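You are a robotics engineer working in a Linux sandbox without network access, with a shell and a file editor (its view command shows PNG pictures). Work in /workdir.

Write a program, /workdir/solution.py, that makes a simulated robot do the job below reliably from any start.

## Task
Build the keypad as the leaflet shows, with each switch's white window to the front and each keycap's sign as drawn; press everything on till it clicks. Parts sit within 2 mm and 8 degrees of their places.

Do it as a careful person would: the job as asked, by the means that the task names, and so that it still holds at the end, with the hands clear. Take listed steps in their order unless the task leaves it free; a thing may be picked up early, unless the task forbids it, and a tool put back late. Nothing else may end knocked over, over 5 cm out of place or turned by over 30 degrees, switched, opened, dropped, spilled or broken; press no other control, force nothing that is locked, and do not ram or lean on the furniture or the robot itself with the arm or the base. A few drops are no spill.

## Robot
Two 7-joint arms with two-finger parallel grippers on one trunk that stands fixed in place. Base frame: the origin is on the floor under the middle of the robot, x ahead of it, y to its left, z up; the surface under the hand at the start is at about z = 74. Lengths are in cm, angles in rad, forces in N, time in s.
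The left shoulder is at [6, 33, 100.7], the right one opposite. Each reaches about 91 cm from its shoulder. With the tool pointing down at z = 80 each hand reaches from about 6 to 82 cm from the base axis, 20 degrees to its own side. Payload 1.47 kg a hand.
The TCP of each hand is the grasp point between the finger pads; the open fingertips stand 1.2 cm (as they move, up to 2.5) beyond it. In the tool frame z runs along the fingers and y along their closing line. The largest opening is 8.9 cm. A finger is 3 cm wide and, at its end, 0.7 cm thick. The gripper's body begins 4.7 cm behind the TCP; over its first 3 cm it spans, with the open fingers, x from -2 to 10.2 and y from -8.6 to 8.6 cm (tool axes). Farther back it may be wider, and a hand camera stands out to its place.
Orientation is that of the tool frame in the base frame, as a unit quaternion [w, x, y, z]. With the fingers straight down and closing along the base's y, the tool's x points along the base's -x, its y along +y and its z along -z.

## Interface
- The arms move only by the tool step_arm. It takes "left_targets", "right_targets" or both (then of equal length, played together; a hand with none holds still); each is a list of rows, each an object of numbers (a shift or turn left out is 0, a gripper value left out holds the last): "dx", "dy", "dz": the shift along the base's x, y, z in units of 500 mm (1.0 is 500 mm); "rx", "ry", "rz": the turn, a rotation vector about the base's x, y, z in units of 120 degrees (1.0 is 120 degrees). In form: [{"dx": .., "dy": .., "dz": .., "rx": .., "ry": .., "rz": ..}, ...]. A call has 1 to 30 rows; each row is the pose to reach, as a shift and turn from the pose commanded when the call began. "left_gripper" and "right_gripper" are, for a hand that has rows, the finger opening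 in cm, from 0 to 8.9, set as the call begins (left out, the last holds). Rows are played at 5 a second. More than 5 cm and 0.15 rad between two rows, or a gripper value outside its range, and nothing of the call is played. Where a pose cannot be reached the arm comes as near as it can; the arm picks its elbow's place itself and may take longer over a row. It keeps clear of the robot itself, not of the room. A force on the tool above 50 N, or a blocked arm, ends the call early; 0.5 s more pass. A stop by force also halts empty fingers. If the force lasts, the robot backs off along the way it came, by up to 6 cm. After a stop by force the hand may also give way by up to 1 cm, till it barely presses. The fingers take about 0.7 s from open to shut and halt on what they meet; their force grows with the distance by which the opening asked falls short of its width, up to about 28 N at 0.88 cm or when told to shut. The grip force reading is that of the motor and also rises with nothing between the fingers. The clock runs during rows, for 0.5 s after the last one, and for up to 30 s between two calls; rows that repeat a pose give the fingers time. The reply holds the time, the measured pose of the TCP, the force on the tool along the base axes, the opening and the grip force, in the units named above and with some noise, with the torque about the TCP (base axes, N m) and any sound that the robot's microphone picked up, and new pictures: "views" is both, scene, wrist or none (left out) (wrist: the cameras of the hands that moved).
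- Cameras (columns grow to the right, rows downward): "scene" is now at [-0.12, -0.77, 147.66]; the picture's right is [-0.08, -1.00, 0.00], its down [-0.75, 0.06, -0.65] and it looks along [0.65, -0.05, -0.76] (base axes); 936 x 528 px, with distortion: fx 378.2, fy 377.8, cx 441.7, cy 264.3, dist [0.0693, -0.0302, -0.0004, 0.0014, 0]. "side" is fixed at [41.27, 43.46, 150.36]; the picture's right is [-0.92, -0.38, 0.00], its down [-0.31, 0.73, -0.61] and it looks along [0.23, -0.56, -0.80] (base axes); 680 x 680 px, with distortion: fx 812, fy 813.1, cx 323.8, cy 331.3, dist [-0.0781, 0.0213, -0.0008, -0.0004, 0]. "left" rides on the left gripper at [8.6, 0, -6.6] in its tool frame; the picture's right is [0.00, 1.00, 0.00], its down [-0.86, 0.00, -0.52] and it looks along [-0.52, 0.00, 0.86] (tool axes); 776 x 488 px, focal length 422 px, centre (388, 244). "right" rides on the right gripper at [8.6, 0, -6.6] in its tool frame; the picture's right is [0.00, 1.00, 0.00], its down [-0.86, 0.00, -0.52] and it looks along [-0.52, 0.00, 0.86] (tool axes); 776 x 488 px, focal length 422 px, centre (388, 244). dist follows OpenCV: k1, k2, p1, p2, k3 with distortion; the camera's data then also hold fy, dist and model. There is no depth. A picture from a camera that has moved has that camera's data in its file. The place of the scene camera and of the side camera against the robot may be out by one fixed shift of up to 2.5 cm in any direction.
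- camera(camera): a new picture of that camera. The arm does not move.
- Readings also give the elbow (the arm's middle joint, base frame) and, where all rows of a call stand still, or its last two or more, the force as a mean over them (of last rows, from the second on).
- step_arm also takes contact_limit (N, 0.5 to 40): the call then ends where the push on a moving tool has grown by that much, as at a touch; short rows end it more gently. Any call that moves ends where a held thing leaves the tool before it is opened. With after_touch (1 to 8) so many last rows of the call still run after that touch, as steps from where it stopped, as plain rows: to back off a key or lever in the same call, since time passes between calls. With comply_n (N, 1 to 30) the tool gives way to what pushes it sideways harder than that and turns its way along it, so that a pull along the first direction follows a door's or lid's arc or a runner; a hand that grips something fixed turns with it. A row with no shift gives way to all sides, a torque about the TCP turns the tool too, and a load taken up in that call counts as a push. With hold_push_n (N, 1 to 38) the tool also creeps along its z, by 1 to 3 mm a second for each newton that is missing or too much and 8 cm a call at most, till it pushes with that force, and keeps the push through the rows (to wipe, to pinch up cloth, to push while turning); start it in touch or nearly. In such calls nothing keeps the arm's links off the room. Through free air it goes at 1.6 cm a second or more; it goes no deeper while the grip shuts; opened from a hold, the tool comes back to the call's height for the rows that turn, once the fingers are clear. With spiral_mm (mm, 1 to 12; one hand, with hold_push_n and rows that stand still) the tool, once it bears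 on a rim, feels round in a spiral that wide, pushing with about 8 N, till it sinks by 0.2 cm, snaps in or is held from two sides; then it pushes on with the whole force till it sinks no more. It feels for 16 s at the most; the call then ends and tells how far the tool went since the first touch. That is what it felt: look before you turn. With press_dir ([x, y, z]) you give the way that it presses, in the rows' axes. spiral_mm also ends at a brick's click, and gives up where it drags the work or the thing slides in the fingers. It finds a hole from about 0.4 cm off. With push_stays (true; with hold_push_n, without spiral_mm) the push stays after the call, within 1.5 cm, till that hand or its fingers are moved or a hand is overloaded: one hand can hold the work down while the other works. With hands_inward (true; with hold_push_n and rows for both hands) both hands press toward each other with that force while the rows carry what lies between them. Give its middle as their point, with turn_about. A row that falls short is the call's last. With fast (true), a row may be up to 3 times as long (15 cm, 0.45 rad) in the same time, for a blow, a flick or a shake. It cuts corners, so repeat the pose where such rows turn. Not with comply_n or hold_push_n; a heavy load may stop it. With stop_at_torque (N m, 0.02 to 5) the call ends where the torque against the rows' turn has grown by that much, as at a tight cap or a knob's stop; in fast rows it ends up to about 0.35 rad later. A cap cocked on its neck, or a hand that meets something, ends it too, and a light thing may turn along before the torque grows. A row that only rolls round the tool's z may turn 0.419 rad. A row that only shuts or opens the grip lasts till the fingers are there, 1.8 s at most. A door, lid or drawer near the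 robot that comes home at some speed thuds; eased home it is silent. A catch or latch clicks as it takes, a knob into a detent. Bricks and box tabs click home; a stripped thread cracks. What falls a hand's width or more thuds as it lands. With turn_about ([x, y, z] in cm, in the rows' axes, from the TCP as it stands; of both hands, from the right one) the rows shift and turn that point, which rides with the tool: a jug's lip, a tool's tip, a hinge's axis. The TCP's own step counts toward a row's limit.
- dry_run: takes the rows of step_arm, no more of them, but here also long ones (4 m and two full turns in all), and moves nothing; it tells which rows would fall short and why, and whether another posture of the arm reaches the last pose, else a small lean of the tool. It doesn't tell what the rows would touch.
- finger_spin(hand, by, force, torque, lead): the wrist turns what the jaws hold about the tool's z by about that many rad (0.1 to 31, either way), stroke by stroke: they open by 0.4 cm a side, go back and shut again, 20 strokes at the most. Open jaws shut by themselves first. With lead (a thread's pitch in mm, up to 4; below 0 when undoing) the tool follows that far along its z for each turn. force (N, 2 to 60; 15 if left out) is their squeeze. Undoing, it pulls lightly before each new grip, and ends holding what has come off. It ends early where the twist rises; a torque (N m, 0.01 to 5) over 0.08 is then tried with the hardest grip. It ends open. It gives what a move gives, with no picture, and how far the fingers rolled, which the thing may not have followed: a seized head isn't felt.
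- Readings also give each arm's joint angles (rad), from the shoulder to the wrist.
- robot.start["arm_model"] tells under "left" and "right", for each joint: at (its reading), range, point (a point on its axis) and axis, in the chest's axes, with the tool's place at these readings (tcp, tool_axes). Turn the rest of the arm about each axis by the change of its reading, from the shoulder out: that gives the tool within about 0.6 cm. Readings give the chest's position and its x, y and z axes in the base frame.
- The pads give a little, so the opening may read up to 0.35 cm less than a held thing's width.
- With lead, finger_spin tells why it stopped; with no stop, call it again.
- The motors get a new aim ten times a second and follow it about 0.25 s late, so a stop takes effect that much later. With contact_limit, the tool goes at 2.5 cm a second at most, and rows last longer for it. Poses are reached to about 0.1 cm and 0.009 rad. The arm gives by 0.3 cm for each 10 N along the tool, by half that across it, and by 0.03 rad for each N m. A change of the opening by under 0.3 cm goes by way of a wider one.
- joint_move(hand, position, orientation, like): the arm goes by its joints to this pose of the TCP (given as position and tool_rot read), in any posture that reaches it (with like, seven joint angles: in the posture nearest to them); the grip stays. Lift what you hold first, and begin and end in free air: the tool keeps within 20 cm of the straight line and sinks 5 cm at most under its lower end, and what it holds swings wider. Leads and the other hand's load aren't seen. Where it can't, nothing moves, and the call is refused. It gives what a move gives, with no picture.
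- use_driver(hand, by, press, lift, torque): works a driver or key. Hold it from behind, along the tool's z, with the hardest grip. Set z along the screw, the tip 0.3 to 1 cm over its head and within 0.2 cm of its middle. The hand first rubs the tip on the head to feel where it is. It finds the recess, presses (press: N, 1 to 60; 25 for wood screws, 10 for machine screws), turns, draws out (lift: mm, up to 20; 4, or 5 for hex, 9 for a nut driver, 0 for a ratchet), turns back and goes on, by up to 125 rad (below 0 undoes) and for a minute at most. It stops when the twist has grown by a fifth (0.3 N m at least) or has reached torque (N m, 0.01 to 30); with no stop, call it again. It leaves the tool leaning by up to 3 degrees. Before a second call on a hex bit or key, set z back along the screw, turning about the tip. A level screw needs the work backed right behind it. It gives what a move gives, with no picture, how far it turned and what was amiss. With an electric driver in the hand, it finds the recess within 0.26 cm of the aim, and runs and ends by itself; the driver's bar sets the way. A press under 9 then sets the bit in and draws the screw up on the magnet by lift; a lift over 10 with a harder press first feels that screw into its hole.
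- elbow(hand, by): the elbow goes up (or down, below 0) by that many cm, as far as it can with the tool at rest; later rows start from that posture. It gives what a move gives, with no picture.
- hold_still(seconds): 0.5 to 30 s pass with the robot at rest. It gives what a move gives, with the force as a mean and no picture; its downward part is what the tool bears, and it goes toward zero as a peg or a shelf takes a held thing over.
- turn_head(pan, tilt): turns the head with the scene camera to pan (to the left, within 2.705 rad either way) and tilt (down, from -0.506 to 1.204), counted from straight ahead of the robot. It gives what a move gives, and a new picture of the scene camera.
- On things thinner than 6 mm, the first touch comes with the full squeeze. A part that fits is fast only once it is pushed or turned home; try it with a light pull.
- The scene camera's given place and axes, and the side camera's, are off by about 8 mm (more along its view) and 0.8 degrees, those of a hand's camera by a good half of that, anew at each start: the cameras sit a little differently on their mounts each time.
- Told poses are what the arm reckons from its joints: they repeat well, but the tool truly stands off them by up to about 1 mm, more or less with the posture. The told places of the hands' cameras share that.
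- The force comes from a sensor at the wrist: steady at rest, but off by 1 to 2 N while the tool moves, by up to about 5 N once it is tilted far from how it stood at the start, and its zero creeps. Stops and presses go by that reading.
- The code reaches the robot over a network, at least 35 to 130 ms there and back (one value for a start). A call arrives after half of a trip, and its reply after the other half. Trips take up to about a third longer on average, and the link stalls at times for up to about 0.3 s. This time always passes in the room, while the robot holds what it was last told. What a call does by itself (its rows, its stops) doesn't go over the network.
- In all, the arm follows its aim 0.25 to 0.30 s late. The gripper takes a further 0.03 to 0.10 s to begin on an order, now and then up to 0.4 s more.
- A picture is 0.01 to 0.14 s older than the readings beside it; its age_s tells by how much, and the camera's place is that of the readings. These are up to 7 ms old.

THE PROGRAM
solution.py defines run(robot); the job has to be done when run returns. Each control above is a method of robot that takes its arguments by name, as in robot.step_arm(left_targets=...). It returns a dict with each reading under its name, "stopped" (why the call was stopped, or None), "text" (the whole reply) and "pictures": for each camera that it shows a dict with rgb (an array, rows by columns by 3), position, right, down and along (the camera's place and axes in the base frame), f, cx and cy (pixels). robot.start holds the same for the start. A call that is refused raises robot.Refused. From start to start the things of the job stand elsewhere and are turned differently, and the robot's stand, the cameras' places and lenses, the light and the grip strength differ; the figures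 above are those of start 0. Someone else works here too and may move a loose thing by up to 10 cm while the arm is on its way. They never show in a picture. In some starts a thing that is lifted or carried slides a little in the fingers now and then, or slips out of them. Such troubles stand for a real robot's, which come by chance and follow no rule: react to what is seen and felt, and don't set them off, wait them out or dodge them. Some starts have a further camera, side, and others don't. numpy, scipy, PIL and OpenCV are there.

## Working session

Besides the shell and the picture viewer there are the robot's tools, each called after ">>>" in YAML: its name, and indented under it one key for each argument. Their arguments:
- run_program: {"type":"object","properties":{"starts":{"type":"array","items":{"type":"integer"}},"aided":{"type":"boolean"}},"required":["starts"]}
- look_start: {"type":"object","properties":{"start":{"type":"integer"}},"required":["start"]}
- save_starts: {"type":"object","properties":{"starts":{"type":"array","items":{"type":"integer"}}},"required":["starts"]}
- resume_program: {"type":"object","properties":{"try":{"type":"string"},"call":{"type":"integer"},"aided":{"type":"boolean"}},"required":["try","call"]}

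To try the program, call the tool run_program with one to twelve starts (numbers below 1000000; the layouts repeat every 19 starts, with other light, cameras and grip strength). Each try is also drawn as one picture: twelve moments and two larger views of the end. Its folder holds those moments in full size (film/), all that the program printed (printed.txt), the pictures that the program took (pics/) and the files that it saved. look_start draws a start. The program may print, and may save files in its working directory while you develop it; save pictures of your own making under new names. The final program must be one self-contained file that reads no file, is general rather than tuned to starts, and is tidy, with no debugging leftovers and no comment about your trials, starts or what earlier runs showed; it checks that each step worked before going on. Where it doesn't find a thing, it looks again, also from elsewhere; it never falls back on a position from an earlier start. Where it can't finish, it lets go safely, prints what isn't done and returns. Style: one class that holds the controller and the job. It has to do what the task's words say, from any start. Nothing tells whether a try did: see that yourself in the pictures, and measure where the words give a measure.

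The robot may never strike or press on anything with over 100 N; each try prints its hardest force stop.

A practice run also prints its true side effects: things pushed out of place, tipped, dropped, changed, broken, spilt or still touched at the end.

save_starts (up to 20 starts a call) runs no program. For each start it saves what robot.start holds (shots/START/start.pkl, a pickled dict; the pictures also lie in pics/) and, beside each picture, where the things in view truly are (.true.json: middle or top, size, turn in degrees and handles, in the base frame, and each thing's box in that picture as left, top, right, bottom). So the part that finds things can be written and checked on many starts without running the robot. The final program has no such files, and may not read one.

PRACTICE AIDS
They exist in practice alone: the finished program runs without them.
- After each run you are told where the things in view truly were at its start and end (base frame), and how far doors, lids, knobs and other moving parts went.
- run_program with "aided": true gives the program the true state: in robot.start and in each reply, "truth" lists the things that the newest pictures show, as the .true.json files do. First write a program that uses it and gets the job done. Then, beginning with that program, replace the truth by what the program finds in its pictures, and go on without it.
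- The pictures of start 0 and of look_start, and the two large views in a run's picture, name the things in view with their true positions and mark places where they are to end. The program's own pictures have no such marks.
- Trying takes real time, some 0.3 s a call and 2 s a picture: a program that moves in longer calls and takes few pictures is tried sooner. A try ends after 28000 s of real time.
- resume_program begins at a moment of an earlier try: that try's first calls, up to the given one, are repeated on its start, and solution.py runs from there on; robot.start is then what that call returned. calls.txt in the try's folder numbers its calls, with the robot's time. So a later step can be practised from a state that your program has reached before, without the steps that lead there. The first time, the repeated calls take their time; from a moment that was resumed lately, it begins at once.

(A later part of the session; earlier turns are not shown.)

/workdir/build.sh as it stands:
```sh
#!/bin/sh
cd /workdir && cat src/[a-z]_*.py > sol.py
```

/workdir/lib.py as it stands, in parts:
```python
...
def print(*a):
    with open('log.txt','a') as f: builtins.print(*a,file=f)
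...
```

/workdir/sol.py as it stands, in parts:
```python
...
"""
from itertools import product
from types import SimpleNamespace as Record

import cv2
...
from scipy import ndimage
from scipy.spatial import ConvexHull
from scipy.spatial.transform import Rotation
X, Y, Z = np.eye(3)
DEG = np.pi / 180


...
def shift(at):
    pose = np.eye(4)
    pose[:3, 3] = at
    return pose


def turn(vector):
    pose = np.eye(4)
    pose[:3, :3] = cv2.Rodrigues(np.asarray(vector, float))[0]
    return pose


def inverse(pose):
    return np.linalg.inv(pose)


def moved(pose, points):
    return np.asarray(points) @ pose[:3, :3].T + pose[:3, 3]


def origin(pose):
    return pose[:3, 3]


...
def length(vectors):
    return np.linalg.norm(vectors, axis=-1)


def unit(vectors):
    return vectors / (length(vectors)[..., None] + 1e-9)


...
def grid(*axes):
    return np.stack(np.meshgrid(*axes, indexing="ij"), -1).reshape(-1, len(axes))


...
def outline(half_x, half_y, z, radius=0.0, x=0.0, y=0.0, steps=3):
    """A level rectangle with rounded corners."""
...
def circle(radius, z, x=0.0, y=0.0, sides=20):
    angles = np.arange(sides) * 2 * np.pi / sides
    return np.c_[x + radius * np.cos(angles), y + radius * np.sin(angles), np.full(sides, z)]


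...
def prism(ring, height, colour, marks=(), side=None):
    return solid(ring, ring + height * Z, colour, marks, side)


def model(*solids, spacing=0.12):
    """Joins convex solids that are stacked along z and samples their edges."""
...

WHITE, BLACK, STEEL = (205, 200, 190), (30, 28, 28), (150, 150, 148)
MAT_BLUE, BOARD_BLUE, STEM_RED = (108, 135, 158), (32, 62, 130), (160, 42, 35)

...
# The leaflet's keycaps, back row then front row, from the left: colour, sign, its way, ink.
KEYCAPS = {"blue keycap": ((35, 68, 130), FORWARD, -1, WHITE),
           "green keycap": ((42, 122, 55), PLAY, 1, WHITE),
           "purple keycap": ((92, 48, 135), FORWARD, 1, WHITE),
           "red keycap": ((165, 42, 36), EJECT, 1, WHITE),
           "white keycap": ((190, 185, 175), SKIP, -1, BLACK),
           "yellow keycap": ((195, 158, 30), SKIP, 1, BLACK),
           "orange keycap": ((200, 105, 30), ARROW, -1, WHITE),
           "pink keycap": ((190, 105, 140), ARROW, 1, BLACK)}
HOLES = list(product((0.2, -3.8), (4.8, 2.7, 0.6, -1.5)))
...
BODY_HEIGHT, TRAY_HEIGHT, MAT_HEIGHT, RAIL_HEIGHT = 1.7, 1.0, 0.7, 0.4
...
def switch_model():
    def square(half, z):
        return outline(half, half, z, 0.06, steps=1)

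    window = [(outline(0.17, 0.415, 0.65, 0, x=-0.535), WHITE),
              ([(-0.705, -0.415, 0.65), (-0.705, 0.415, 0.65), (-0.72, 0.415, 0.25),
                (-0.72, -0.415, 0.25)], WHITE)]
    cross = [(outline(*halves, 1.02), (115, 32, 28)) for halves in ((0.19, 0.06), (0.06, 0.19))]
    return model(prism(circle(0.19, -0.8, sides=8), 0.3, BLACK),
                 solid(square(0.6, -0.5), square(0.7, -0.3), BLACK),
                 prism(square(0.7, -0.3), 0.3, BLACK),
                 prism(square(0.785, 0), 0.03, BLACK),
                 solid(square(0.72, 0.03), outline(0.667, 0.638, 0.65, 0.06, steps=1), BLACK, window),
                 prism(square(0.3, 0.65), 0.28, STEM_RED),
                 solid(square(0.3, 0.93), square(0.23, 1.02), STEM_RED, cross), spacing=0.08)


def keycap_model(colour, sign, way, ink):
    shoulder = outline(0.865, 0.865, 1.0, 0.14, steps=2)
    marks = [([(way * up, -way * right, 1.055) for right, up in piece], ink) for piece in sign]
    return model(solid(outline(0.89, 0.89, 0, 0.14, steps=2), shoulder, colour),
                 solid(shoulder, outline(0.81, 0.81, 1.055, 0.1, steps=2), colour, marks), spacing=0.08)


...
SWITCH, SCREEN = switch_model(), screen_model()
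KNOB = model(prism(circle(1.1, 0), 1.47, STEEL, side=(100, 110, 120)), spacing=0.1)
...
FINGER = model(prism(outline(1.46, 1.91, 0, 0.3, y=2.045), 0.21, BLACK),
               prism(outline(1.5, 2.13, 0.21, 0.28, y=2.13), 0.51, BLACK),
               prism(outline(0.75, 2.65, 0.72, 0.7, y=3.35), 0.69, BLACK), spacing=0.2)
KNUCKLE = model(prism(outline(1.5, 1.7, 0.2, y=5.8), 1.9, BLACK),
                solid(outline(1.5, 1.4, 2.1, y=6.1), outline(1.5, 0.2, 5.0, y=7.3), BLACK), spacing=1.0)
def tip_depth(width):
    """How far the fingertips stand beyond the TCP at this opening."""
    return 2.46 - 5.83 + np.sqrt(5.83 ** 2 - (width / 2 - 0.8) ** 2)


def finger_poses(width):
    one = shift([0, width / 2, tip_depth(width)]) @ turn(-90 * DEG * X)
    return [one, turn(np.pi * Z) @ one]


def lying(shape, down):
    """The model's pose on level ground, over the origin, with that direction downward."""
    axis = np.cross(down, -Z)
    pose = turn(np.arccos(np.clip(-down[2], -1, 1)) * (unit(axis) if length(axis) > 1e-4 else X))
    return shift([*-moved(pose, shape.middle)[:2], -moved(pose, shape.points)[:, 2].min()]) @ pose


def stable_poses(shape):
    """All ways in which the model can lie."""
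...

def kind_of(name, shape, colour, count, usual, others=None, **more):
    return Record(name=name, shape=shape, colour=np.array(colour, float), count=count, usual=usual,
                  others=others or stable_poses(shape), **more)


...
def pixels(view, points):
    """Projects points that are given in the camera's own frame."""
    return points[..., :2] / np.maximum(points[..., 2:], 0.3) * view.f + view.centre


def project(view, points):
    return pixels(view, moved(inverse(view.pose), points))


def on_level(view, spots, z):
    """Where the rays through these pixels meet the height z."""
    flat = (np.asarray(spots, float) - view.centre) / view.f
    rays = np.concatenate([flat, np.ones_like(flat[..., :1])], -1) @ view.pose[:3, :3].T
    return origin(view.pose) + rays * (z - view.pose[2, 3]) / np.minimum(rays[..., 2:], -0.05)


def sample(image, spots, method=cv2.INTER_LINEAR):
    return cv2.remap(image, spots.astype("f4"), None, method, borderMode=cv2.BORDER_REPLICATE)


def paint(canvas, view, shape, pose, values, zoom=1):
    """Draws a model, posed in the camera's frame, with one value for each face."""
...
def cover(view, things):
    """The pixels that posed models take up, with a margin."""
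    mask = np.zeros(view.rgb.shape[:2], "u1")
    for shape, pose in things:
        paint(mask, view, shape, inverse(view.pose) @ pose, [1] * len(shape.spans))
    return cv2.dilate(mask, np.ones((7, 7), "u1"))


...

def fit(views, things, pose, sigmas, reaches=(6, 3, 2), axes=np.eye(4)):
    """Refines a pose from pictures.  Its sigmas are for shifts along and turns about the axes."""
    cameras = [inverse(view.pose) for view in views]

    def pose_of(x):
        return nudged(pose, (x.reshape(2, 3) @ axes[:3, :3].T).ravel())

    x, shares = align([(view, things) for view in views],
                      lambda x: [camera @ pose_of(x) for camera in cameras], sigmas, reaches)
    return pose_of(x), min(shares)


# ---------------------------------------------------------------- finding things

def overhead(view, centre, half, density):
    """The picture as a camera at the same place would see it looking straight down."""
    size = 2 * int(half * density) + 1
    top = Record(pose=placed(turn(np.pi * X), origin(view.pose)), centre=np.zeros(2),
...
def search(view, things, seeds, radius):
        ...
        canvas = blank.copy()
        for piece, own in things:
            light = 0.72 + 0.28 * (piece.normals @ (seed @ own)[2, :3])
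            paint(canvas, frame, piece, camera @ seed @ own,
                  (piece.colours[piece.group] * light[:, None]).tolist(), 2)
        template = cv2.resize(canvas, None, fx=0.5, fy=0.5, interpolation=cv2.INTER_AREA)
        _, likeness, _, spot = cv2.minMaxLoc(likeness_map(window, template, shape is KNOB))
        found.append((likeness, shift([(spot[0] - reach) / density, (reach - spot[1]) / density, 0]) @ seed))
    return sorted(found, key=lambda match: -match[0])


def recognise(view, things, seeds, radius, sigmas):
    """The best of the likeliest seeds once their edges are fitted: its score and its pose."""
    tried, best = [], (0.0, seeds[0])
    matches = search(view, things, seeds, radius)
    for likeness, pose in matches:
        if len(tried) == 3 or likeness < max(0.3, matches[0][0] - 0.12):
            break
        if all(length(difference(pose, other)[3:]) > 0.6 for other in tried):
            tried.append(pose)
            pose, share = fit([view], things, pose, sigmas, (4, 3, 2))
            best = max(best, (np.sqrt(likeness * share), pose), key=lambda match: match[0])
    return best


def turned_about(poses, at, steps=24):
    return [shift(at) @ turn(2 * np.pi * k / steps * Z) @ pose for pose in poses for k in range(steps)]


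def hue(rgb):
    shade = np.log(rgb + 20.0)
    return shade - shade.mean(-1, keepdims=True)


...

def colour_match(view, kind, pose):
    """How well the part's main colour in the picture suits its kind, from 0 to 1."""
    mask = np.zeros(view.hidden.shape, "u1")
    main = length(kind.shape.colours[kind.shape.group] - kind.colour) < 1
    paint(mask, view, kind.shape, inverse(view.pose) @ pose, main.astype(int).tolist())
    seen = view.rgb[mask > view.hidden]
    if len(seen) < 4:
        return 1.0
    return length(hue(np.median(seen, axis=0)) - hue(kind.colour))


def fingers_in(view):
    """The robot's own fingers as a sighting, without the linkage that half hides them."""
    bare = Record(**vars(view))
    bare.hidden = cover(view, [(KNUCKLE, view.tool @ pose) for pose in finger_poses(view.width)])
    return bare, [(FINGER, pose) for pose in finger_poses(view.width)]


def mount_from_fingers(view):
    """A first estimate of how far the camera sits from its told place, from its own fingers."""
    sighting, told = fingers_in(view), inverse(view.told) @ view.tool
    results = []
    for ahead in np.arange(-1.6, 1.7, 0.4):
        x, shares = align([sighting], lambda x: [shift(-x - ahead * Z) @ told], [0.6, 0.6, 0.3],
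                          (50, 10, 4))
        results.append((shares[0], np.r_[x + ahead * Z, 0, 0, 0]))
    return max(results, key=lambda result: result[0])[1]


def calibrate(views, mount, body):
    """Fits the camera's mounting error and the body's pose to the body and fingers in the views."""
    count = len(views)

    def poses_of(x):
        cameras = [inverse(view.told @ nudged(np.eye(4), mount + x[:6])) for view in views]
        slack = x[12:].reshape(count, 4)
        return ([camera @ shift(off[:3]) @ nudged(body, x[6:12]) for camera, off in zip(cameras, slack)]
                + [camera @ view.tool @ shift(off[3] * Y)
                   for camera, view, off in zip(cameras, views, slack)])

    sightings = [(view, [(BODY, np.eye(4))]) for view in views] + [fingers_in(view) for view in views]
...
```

```bash
cd /workdir && python3 - <<'E'
p='src/b_parts.py'; s=open(p).read()
s=s.replace("(108, 135, 158), (32, 62, 130), (160, 42, 35)","(108, 135, 158), (43, 73, 130), (135, 52, 48)")
for a,b in {"(35, 68, 130)":"(45, 76, 130)","(42, 122, 55)":"(52, 115, 65)","(92, 48, 135)":"(94, 68, 130)","(165, 42, 36)":"(150, 56, 51)","(190, 185, 175)":"(180, 180, 175)","(195, 158, 30)":"(165, 145, 50)","(200, 105, 30)":"(180, 98, 47)","(190, 105, 140)":"(180, 117, 146)","(115, 32, 28)":"(95, 40, 36)"}.items():
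    assert a in s; s=s.replace(a,b)
s=s.replace("(205, 200, 190), (30, 28, 28), (150, 150, 148)","(205, 202, 195), (30, 28, 28), (148, 150, 152)")
s=s[:s.index("def kind_of(")].rstrip()+"\n"
open(p,'w').write(s)

p='src/d_finding.py'; s=open(p).read()
old=s[s.index("def colour_match("):s.index("def fingers_in")]
new='''def colour_match(view, kind, pose):
    """How well the part's main colour in the picture suits its kind, from 0 to 1."""
    mask = np.zeros(view.hidden.shape, "u1")
    main = length(kind.shape.colours[kind.shape.group] - kind.colour) < 1
    paint(mask, view, kind.shape, inverse(view.pose) @ pose, main.astype(int).tolist())
    if (mask > view.hidden).sum() < 8:
        return 0.9
    seen, wanted = np.median(view.rgb[mask > view.hidden], axis=0) + 1, kind.colour / kind.colour.sum()
    off = seen / seen.sum() - wanted
    paler = off @ (wanted - 1 / 3) / (0.02 + length(wanted - 1 / 3))
    return np.exp(-((off @ off - 0.85 * paler ** 2) / 0.07 ** 2) ** 2)


def identify(view, kind, at, radius, thorough, guesses=()):
    """The score and pose of a part of this kind that lies near that point of the ground."""
    tries = [(kind.usual, kind.play, 1 if kind.shape is KNOB else 24), (kind.others, TUMBLED, 24)]
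    best = 0.0, None
    for poses, sigmas, steps in tries[:1 + thorough]:
        if best[0] < 0.78:
            seeds = [*turned_about(poses, at, steps), *guesses]
            score, pose = recognise(view, [(kind.shape, SAME)], seeds, radius, sigmas)
            score *= colour_match(view, kind, pose) * (0.93 if sigmas is TUMBLED else 1)
            best = max(best, (score, pose), key=first)
            guesses = ()
    return best


def masked(view, things):
    return Record(**{**vars(view), "hidden": view.hidden | cover(view, things)})


def in_view(view, point, margin=25):
    column, row = project(view, point).astype(int)
    height, width = view.hidden.shape
    return (margin <= column < width - margin and margin <= row < height - margin
            and not view.hidden[row - margin:row + margin, column - margin:column + margin].any())


def is_mat(rgb):
    red, green, blue = np.moveaxis(rgb, -1, 0)
    return (blue > 1.15 * red) & (blue > 1.05 * green) & (blue > 45) & (red > 0.48 * blue)


def white_balance(rgb):
    """The gains that give the mat its known colour."""
    mat = rgb[is_mat(rgb)]
    return (MAT_BLUE / np.median(mat, axis=0) if len(mat) > 2000 else np.ones(3)).astype("f4")


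def find_mat(views, body):
    """The work mat under the body, with a rail at each end, as posed models."""
    centre = origin(body) - BODY_HEIGHT * Z
    tops = [overhead(view, centre, 45, 6) for view in views]
    votes = sum(np.where(is_mat(top.rgb), 1, -1) * (top.hidden == 0) for top in tops)
    blue = ndimage.label(ndimage.binary_opening(votes > 0, iterations=2))[0]
    rows, columns = np.nonzero(blue == np.argmax(np.bincount(blue.ravel()) * (np.arange(blue.max() + 1) > 0)))
    corners = on_level(tops[0], cv2.boxPoints(cv2.minAreaRect(np.c_[columns, rows])), centre[2])
    depth, width = sorted([corners[1] - corners[0], corners[2] - corners[1]], key=length)
    pose = shift(corners.mean(0)) @ turn(np.arctan2(depth[1], depth[0]) * Z)
    half_x, half_y = length(depth) / 2 + 0.15, length(width) / 2
    rails = [prism(outline(half_x, 0.4, 0, y=side * (half_y + 0.3)), RAIL_HEIGHT, BLACK) for side in (-1, 1)]
    return model(prism(outline(half_x, half_y, -MAT_HEIGHT), MAT_HEIGHT, MAT_BLUE), *rails, spacing=9), pose


def stereo(one, other):
    """The points in space that two views agree on, apart from the mat."""
    base = origin(other.pose) - origin(one.pose)
    ahead = one.pose[:3, 2] + other.pose[:3, 2]
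    ahead = unit(ahead - unit(base) * (ahead @ unit(base)))
    f, size = one.f / 1.5, np.array([600, 380])
    spots = grid(np.arange(size[1]), np.arange(size[0]))[:, ::-1].reshape(*size[::-1], 2)
    rays = np.dstack([(spots - size / 2) / f, np.ones(size[::-1])])
    rays = rays @ np.array([unit(base), np.cross(ahead, unit(base)), ahead])
    span = 16 * int(f * length(base) / 12 / 16 + 1)
    pictures, hidden = [], []
    for view in (one, other):
        at = pixels(view, rays @ view.pose[:3, :3]).astype("f4")
        pictures.append(np.clip(sample(cv2.GaussianBlur(view.rgb, (0, 0), 0.7), at), 0, 255).astype("u1"))
        hidden.append(cv2.remap(view.hidden, at, None, cv2.INTER_NEAREST, borderValue=1))
    matcher = cv2.StereoSGBM_create(0, span, 5, 600, 4000, 1, 0, 12, 200, 1, cv2.STEREO_SGBM_MODE_SGBM_3WAY)
    disparity = matcher.compute(*[np.pad(rgb, ((0, 0), (span, 0), (0, 0))) for rgb in pictures])[:, span:] / 16
    partner = spots - disparity[..., None] * [1, 0]
    unlike = cv2.blur(length(hue(sample(pictures[1], partner)) - hue(pictures[0])), (5, 5))
    texture = cv2.blur(abs(cv2.Sobel(np.log(pictures[0].mean(2) + 20), -1, 1, 0)), (5, 5))
    blocked = ndimage.maximum_filter(hidden[0] | sample(hidden[1], partner, cv2.INTER_NEAREST), 7)
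    good = (disparity > 20) & (blocked == 0) & (unlike < 0.08) & (texture > 0.1) & ~is_mat(pictures[0])
    return origin(one.pose) + rays[good] * (f * length(base) / disparity[good])[:, None]


'''
s=s.replace(old,new)
s=s.replace('''    tried, best = [], (0.0, seeds[0])
''','''    tried, best = [], (0.0, seeds[0])
    size = things[0][0].radius * view.f / length(origin(seeds[0]) - origin(view.pose))
    reaches = (int(np.clip(0.13 * size, 4, 12)), 3, 2)
''').replace("pose, sigmas, (4, 3, 2))","pose, sigmas, reaches)").replace("key=lambda match: match[0])\n    return best\n\n\ndef turned","key=first)\n    return best\n\n\ndef turned")
s=s.replace("return max(results, key=lambda result: result[0])[1]","return max(results, key=first)[1]")
s=s.replace("return sorted(found, key=lambda match: -match[0])","return sorted(found, key=first, reverse=True)")
s=s.replace('''    bare = Record(**vars(view))
    bare.hidden = cover(view, [(KNUCKLE, view.tool @ pose) for pose in finger_poses(view.width)])
    return bare, [(FINGER, pose) for pose in finger_poses(view.width)]''','''    poses = finger_poses(view.width)
    hidden = cover(view, [(KNUCKLE, view.tool @ pose) for pose in poses])
    return Record(**{**vars(view), "hidden": hidden}), [(FINGER, pose) for pose in poses]''')
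s=s.replace("np.eye(4)","SAME")
s=s.replace("# ---------------------------------------------------------------- finding things\n","# ---------------------------------------------------------------- finding things\n\nTUMBLED = [0.3, 0.3, 0.3, 0.2, 0.2, 0.2]\n\n")
open(p,'w').write(s)

p='src/a_geometry.py'; s=open(p).read()
s=s.replace("from itertools import product\n","from itertools import product\nfrom operator import itemgetter\n")
s=s.replace("DEG = np.pi / 180\n","SAME, DEG = np.eye(4), np.pi / 180\nfirst = itemgetter(0)\n")
open(p,'w').write(s)
p='src/c_vision.py'; s=open(p).read(); s=s.replace("axes=np.eye(4)","axes=SAME"); open(p,'w').write(s)
E
cat > src/e_planning.py <<'E'


# ---------------------------------------------------------------- room, reach and grasps
# The room is a map of heights.  Arrays of tool poses are judged all at once.

CELL, MAP_CORNER, MAP_SIZE = 0.1, np.array([25.0, -60.0]), (750, 1200)
SHOULDER = np.array([6.0, 33.0, 100.7])
ARM_LENGTH, WRIST_BEHIND, WRIST_ASIDE = 64.9, 24.7, 7.6
LEANS = DEG * np.array([*range(-180, 180, 15), -22, -10, -5, 5, 10, 22])


def cells(points):
    index = ((points[..., :2] - MAP_CORNER) / CELL + 0.5).astype(int)
    return np.clip(index[..., 0], 0, MAP_SIZE[0] - 1), np.clip(index[..., 1], 0, MAP_SIZE[1] - 1)


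def stamped(heights, things):
    """The map with these posed models on it."""
    faces = []
    for shape, pose in things:
        points = moved(pose, shape.points)
        faces += [points[slice(*shape.spans[k])] for k in np.flatnonzero(shape.normals @ pose[2, :3] > 0.1)]
    layer = np.zeros_like(heights)
    for face in sorted(faces, key=lambda face: face[:, 2].max()):
        corners = (face[:, :2] - MAP_CORNER)[:, ::-1] / CELL * 16
        cv2.fillConvexPoly(layer, corners.astype("i4"), float(face[:, 2].max()), shift=4)
    return np.maximum(heights, layer)


def widened(heights, margin):
    return cv2.dilate(heights, np.ones((2 * round(margin / CELL) + 1,) * 2, "u1"))


def obstacle_map(points, ground):
    """Heights of whatever stands on the ground; what lies behind a tall thing counts as tall."""
    points = points[points[:, 2] > ground[cells(points)] + 1.3]
    points = points[cKDTree(points).query_ball_point(points, 0.7, return_length=True) >= 20]
    heights = np.zeros_like(ground)
    np.maximum.at(heights, cells(points), points[:, 2])
    heights = cv2.morphologyEx(widened(heights, 0.2), cv2.MORPH_CLOSE, np.ones((31, 31), "u1"))
    return np.maximum(heights, np.maximum.accumulate(heights * (heights > ground.min() + 7)))


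def clearance(heights, poses, points):
    """For each pose, how high above the map the lowest of the points is."""
    world = points @ poses[:, :3, :3].transpose(0, 2, 1) + poses[:, None, :3, 3]
    return (world[..., 2] - heights[cells(world)]).min(1)


def hand_points(narrow, wide):
    """Points on the outside of a hand whose fingers move between these two openings."""
    end = [(0, 0), (0.4, 0), (0.8, 0), (1.2, 0), (1.41, 0.09), (1.5, 0.3), (1.5, 0.8), (1.5, 1.5), (1.5, 2.6)]
    finger = [(x, y, up) for x, up in end for y in (narrow / 2, wide / 2 + 0.2, wide / 2 + 0.72)]
    finger += [(x, wide / 2 + 1.41, up) for x, up in ((0, 0.7), (0.5, 0.9), (0.75, 1.4), (0.75, 2.6))]
    finger += [(1.5, wide / 2 + 2.1, 4.1), (2, max(5.5, wide / 2 + 4.2), 7.1)]
    finger = np.array(finger) * [1, 1, -1] + tip_depth(narrow) * Z
    camera = grid([2, 5, 8, 10.7], [-2.8, 0, 2.8], [-4.7, -9])
    housing = [circle(radius, z, sides=12) for radius, z in ((4, -7.7), (5.5, -13), (6, -19), (7, -25))]
    quarters = [finger * [x, y, 1] for x, y in product((-1, 1), repeat=2)]
    return np.unique(np.vstack([*quarters, camera, *housing]), axis=0)


def posture(side, tools):
    """The reach that the arm has left, how far its wrist is wound, and the way back along it.

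    The winding is the angle from the way back to the hand's camera.  It cannot pass through zero.
    """
    x, z = tools[..., :3, 0], tools[..., :3, 2]
    back = SHOULDER * [1, side, 1] - tools[..., :3, 3] + WRIST_BEHIND * z
    along = (back * z).sum(-1)
    slack = ARM_LENGTH - np.hypot(along, length(back - along[..., None] * z) - WRIST_ASIDE)
    upright = x[..., :2] + z[..., :2] * (x[..., 2] / (1.000001 - z[..., 2]))[..., None]
    bearing = np.arctan2(back[..., 1], back[..., 0]) % (2 * np.pi)
    winding = side * (np.arctan2(upright[..., 1], upright[..., 0]) - bearing) % (2 * np.pi)
    return slack, winding, bearing


def strain(side, tools):
    """What these tool poses cost the arm; infinite where it cannot take them."""
    slack, winding, _ = posture(side, tools)
    free = np.pi - abs(winding - np.pi)
    cost = 0.15 * np.maximum(3.5 - slack, 0) ** 2 + 0.04 * winding + 2 * np.maximum(0.5 - free, 0)
    return np.where((slack > 1.2) & (free > 0.25), cost, np.inf)


def attitude(yaw, pitch):
    """The tool pointing down with its camera toward the robot, then pitched and yawed."""
    return turn(yaw * Z) @ turn((np.pi + pitch) * Y)


def line(side, start, goal, stride):
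    """Tool poses from start to goal in steps that one row may make, turning the way the wrist can."""
    def numbers(pose):
        _, winding, bearing = posture(side, pose)
        axis = np.cross(-Z, pose[:3, 2])
        swing = unit(axis) * np.arctan2(length(axis), -pose[2, 2])
        return np.r_[origin(pose), swing, bearing + side * winding - np.pi]

    begin, change = numbers(start), numbers(goal) - numbers(start)
    count = int(max(length(change[:3]) / stride, length(change[3:]) / 0.125)) + 1
    steps = begin + np.outer(np.arange(1, count + 1) / count, change)
    return [shift(step[:3]) @ turn(step[3:6]) @ attitude(step[6], 0) for step in steps]


def raised(tool, height):
    """The tool drawn upward so that its pads slide along what lies between them."""
    return shift(height * unit(Z - tool[2, 1] * tool[:3, 1])) @ tool


def grip(axis, width, widest, half, low, high):
    """All grasps that close along one axis of a part, on flanks of this half length and height."""
    flank = grid(np.linspace(-half, half, 13), np.linspace(low, high, 9)) @ [np.cross(axis, Z), Z]
    tools, costs = [], []
    for closing, lean in product((axis, -axis), LEANS):
        frame = np.eye(4)
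        frame[:3, :3] = turn(lean * closing)[:3, :3] @ np.c_[np.cross(closing, -Z), closing, -Z]
        x, _, z = (flank @ frame[:3, :3]).T
        places = grid(x.mean() + np.arange(-1.6, 1.7, 0.2), np.arange(z.min() + 0.4, z.max() + 0.25, 0.08))
        touched = (np.clip((1.4 - abs(x - places[:, :1])) / 0.2, 0, 1)
                   * np.clip((places[:, 1:] - 0.05 - z) / 0.15, 0, 1)).mean(1)
        for (across, tip), share in zip(places[touched > 0.3], touched[touched > 0.3]):
            tools.append(frame @ shift([across, 0, tip - tip_depth(width)]))
            costs.append(-1.2 * np.log(share) + 0.1 * abs(across - x.mean()))
    opening = widest + 0.8
    return Record(tools=np.array(tools), costs=np.array(costs), width=width, widest=widest,
                  opening=opening, points=hand_points(width, opening))


def grasp_costs(grips, pose, heights, steepest):
    """What each grasp of a part in this pose costs each arm."""
    tight, roomy = heights
    columns = []
    for one in grips:
        tools = pose @ one.tools
        lean = np.arccos(np.clip(-tools[:, 2, 2], -1, 1))
        cost = np.full((2, len(tools)), np.inf)
        live = np.flatnonzero((lean < steepest) & (abs(tools[:, 2, 1]) < 0.6))
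        cost[:, live] = [strain(side, tools[live]) for side in (1, -1)]
        live = np.flatnonzero(np.isfinite(cost).any(0))
        cost[:, live] += np.where(clearance(tight, tools[live], one.points) > 0.08, 0, np.inf)
        live = np.flatnonzero(np.isfinite(cost).any(0))
        crowded = np.clip((0.2 - clearance(roomy, tools[live], one.points)) / 0.15, 0, 1)
        cost[:, live] += 0.4 * crowded + 2.2 * lean[live] ** 2 + 0.7 * lean[live]
        columns.append(cost)
    return np.hstack(columns)


def first_leg(own_costs, sources, goals, stops):
    """The start of the cheapest way from a source to a goal, by way of up to two stops.

    Each place has the costs of all grasps there.  Returns the cost of the whole way, then the
    first leg's source, arm, grasp and end.
    """
    ends, to_go = goals + stops, np.r_[np.zeros(len(goals)), np.full(len(stops), np.inf)]
    for _ in range(3):
        onward = np.array([end.costs + rest for end, rest in zip(ends, to_go)])
        leg = onward.min(0) + own_costs
        to_go[len(goals):] = [(stop.costs + leg).min() + 2.0 for stop in stops]
    whole = np.array([source.costs + leg for source in sources])
    source, arm, grasp = np.unravel_index(np.argmin(whole), whole.shape)
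    return whole.min(), sources[source], arm, grasp, ends[np.argmin(onward[:, arm, grasp])]


def kind_of(name, shape, colour, grips, seat_height, entry, push, count=1, **special):
    """A kind of part.  It first meets its seat `entry` above home, and takes up to `push` to click."""
    fields = dict(usual=[SAME], play=[0.3, 0.3, 0.06, 0.01, 0.01, 0.2], turns=[SAME],
                  others=stable_poses(shape))
    return Record(name=name, shape=shape, colour=np.array(colour, float), grips=grips, count=count,
                  seat_height=seat_height, entry=entry, push=push, **{**fields, **special})


CAP_GRIPS = [grip(axis, 1.78, 1.8, 0.8, 0.05, 0.95) for axis in (X, Y)]
SWITCHES = kind_of("switch", SWITCH, STEM_RED,
                   [grip(X, 1.4, 1.57, 0.6, 0.08, 0.62), grip(Y, 1.36, 1.57, 0.6, 0.08, 0.62)], 0, 0.8, 14, 8)
SCREENS = kind_of("screen", SCREEN, BOARD_BLUE,
                  [grip(Y, 4.0, 4.2, 0.9, 0.05, 0.95), grip(X, 2.0, 2.2, 1.9, 0.05, 0.95)], 0, 0.7, 18,
                  usual=[lying(SCREEN, -unit(np.array([back, left, 1])))
                         for back, left in product((0, 0.48, 1), (-0.2, 0, 0.2))], play=TUMBLED)
CAPS = [kind_of(name, keycap_model(*look), look[0], CAP_GRIPS, 0.66, 0.4, 16) for name, look in KEYCAPS.items()]
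KNOBS = kind_of("knob", KNOB, STEEL, [grip(X, 2.2, 2.3, 0.3, 0.1, 1.35)], 0.23, 1.05, 22, 2,
                others=[lying(KNOB, X)], play=[0.3, 0.3, 0.06, 0.01, 0.01, 1e-4],
                turns=[turn(angle * Z) for angle in np.arange(12) * 15 * DEG])
KINDS = [SWITCHES, SCREENS, *CAPS, KNOBS]
E
sed -i 's/from scipy.spatial import ConvexHull$/from scipy.spatial import ConvexHull, cKDTree/' src/a_geometry.py
./build.sh; time python3 -c "
from sol import *
for k in KINDS[:3]+KINDS[-1:]: print(k.name,[len(g.tools) for g in k.grips],len(k.grips[0].points),len(k.others))
"; cat runs/006_start17/log.txt | head -70
```

```text
switch [8336, 8336] 196 34
screen [12148, 19272] 196 6
blue keycap [11588, 11588] 196 6
knob [9480] 196 1
sw0 grip t 13.7 p [61.72, 18.5, 78.37] F [-0.2, 0.1, 0.1] M [-0.03, -0.01, 0.0] w 1.4 g 28.1 
OFFSET (0.12, 0, 0, 0)
sw0 hover t 19.8 p [60.05, 1.73, 80.76] F [-0.2, 0.0, -0.1] M [0.0, -0.03, 0.0] w 1.4 g 28.0 
   NOTE stopped in row 17 (left hand): the force on the tool changed by as much as was asked
  touch t 23.7 p [59.95, 1.78, 79.17] F [-0.5, 0.1, 1.0] M [0.0, -0.01, 0.0] w 1.4 g 28.3 stop
  step t 24.7 p [59.99, 1.77, 79.14] F [-3.6, 0.8, 4.3] M [0.04, 0.08, 0.01] w 1.4 g 28.5 
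   NOTE heard: snap
  step t 25.7 p [59.92, 1.79, 79.07] F [-6.3, 2.3, 6.0] M [0.03, 0.07, 0.03] w 1.4 g 27.5 
  more t 26.9 p [59.92, 1.79, 79.06] F [-6.9, 2.7, 9.7] M [0.0, 0.16, 0.01] w 1.4 g 27.3 
  open t 29.0 p [59.91, 1.79, 79.05] F [0.0, 0.0, 0.3] M [-0.01, 0.0, 0.01] w 2.29 g 0.0 
sw1 grip t 40.3 p [61.7, 15.28, 78.41] F [0.4, 1.6, 0.2] M [0.02, 0.01, 0.01] w 1.4 g 27.6 
OFFSET (0.22, 0, 0, 0)
sw1 hover t 48.0 p [60.13, -0.29, 80.65] F [0.2, 0.2, -0.1] M [-0.03, 0.04, 0.01] w 1.4 g 28.0 
   NOTE stopped in row 14 (left hand): the force on the tool changed by as much as was asked
  touch t 51.4 p [60.14, -0.28, 79.59] F [0.3, 0.2, 0.6] M [-0.04, 0.04, 0.0] w 1.4 g 27.9 stop
  step t 52.4 p [60.17, -0.29, 79.58] F [-0.7, 0.3, 3.1] M [0.04, 0.04, 0.01] w 1.4 g 27.7 
  step t 53.4 p [60.25, -0.32, 79.57] F [-0.8, 0.6, 4.5] M [-0.01, 0.04, 0.0] w 1.4 g 28.0 
  step t 54.4 p [60.29, -0.36, 79.56] F [-0.3, 0.8, 5.6] M [-0.02, 0.02, 0.01] w 1.4 g 27.7 
  step t 55.5 p [60.31, -0.37, 79.55] F [-1.1, 0.4, 8.0] M [0.0, 0.04, 0.01] w 1.4 g 27.9 
  step t 56.6 p [60.34, -0.39, 79.55] F [-0.7, 0.4, 9.0] M [0.01, -0.01, 0.0] w 1.4 g 27.5 
  step t 57.6 p [60.42, -0.44, 79.53] F [-2.0, 1.3, 12.1] M [0.02, 0.02, 0.01] w 1.4 g 27.6 
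  step t 58.6 p [60.43, -0.43, 79.53] F [-1.4, 0.4, 13.1] M [0.01, -0.03, 0.01] w 1.4 g 28.2 
  step t 59.6 p [60.44, -0.44, 79.53] F [-2.9, 1.4, 16.1] M [0.01, 0.02, 0.01] w 1.4 g 27.9 
  step t 60.6 p [60.45, -0.44, 79.52] F [-3.7, 1.8, 17.8] M [0.02, 0.06, 0.01] w 1.4 g 27.5 
  step t 61.7 p [60.46, -0.45, 79.52] F [-4.5, 2.3, 19.3] M [0.02, 0.09, 0.0] w 1.4 g 28.2 
   NOTE the left tool went since the first touch: [-0.59, 0.13, -0.43]
   NOTE heard: snap
   NOTE stopped in row 4 (left hand): it sank and bears again, or is held from two sides; the commanded pose is now the measured one
  spiral t 69.2 p [59.87, -0.32, 79.1] F [0.0, 0.0, 1.2] M [-0.01, 0.05, 0.03] w 1.4 g 28.3 stop
  open t 70.8 p [59.87, -0.32, 79.1] F [0.0, 0.1, 0.0] M [-0.02, 0.01, 0.0] w 2.31 g 0.0 
sw2 grip t 80.3 p [61.72, 12.11, 78.48] F [0.1, 0.0, 0.2] M [-0.01, 0.02, 0.0] w 1.4 g 28.1 
OFFSET (0, 0.15, 0, 0)
sw2 hover t 86.3 p [59.92, -2.29, 80.7] F [0.1, 0.1, 0.0] M [-0.02, 0.03, 0.0] w 1.4 g 27.4 
   NOTE stopped in row 16 (left hand): the force on the tool changed by as much as was asked
  touch t 90.1 p [59.93, -2.36, 79.41] F [0.0, -0.5, 0.3] M [-0.01, 0.01, 0.0] w 1.4 g 28.0 stop
  step t 91.1 p [59.92, -2.36, 79.41] F [0.3, -2.1, 1.9] M [-0.06, 0.02, 0.0] w 1.4 g 28.1 
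  step t 92.1 p [59.93, -2.35, 79.38] F [-1.0, -2.0, 4.7] M [0.02, 0.02, 0.02] w 1.4 g 28.2 
  step t 93.1 p [59.93, -2.35, 79.36] F [-1.9, -1.5, 6.4] M [0.03, 0.04, 0.03] w 1.4 g 27.8 
  step t 94.1 p [59.92, -2.37, 79.36] F [-2.8, -1.2, 8.2] M [0.09, 0.08, 0.04] w 1.4 g 28.0 
  step t 95.1 p [59.93, -2.37, 79.35] F [-4.3, -0.4, 11.2] M [0.15, 0.13, 0.06] w 1.4 g 27.9 
  step t 96.2 p [59.94, -2.37, 79.34] F [-5.0, 0.0, 12.6] M [0.19, 0.18, 0.09] w 1.4 g 27.8 
  step t 97.2 p [59.94, -2.38, 79.32] F [-5.7, 0.3, 14.2] M [0.23, 0.23, 0.11] w 1.4 g 27.8 
   NOTE heard: snap
  step t 98.2 p [59.96, -2.44, 79.18] F [-6.4, 0.6, 15.6] M [0.1, 0.21, -0.06] w 1.4 g 27.9 
  more t 99.4 p [59.96, -2.41, 79.15] F [-8.7, 2.5, 19.4] M [0.13, 0.32, -0.05] w 1.4 g 27.6 
  open t 101.9 p [59.95, -2.42, 79.16] F [0.1, 0.1, -0.1] M [-0.02, 0.01, 0.0] w 2.29 g 0.0 
sw3 grip t 111.1 p [61.7, 8.88, 78.35] F [0.0, -0.2, -0.1] M [0.02, 0.0, -0.01] w 1.4 g 28.0 
OFFSET (0, -0.27, 0, 0)
sw3 hover t 116.9 p [59.91, -4.78, 80.79] F [0.1, 0.2, -0.1] M [-0.03, 0.01, 0.0] w 1.4 g 28.0 
   NOTE stopped in row 15 (left hand): the force on the tool changed by as much as was asked
  touch t 120.5 p [59.97, -4.79, 79.52] F [0.0, 0.0, 0.7] M [0.0, 0.0, -0.01] w 1.4 g 28.0 stop
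  step t 121.5 p [59.93, -4.81, 79.5] F [0.3, 0.2, 2.8] M [0.0, 0.0, 0.0] w 1.4 g 27.9 
  step t 122.6 p [59.98, -4.84, 79.52] F [-0.3, 0.3, 4.2] M [0.0, 0.03, -0.01] w 1.4 g 27.9 
  step t 123.6 p [59.98, -4.84, 79.51] F [0.2, 0.0, 5.1] M [-0.04, 0.01, -0.01] w 1.4 g 28.3 
  step t 124.6 p [60.03, -4.87, 79.47] F [-0.6, 0.8, 8.0] M [-0.08, 0.02, -0.01] w 1.4 g 28.0 
  step t 125.6 p [60.06, -4.91, 79.47] F [-1.2, 0.8, 9.4] M [-0.03, 0.03, 0.0] w 1.4 g 27.9 
  step t 126.6 p [60.08, -4.92, 79.47] F [-2.2, 0.6, 12.1] M [-0.02, 0.07, -0.01] w 1.4 g 27.8 
  step t 127.6 p [60.07, -4.93, 79.45] F [-1.5, 0.8, 13.0] M [-0.05, 0.07, -0.01] w 1.4 g 27.8 
  step t 128.7 p [60.08, -4.97, 79.45] F [-2.7, 1.3, 15.8] M [-0.03, 0.06, 0.0] w 1.4 g 27.4 
  step t 129.7 p [60.08, -5.01, 79.45] F [-3.1, 0.9, 17.0] M [-0.06, 0.08, 0.0] w 1.4 g 27.6 
  step t 130.7 p [60.09, -5.03, 79.44] F [-4.3, 1.9, 19.9] M [-0.04, 0.15, 0.0] w 1.4 g 27.5 
   NOTE the left tool went since the first touch: [-0.28, 0.39, -0.43]
   NOTE heard: snap
   NOTE stopped in row 4 (left hand): it sank and bears again, or is held from two sides; the commanded pose is now the measured one
  spiral t 143.7 p [59.82, -4.64, 79.0] F [0.7, 0.0, -0.2] M [-0.07, 0.03, -0.02] w 1.4 g 28.2 stop
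  open t 145.4 p [59.89, -4.63, 79.01] F [-0.2, 0.1, 0.2] M [-0.02, -0.02, -0.01] w 2.31 g 0.1 
sw4 grip t 156.6 p [55.73, 18.54, 78.41] F [0.1, -0.1, 0.1] M [-0.03, 0.01, 0.0] w 1.4 g 27.9 
OFFSET (0, 0, 6, 0)
sw4 hover t 164.3 p [55.93, 1.8, 80.8] F [0.1, -0.1, 0.1] M [0.0, 0.02, -0.01] w 1.4 g 27.7 
   NOTE stopped in row 17 (left hand): the force on the tool changed by as much as was asked
real	0m2.639s
user	0m2.450s
sys	0m0.188s
```

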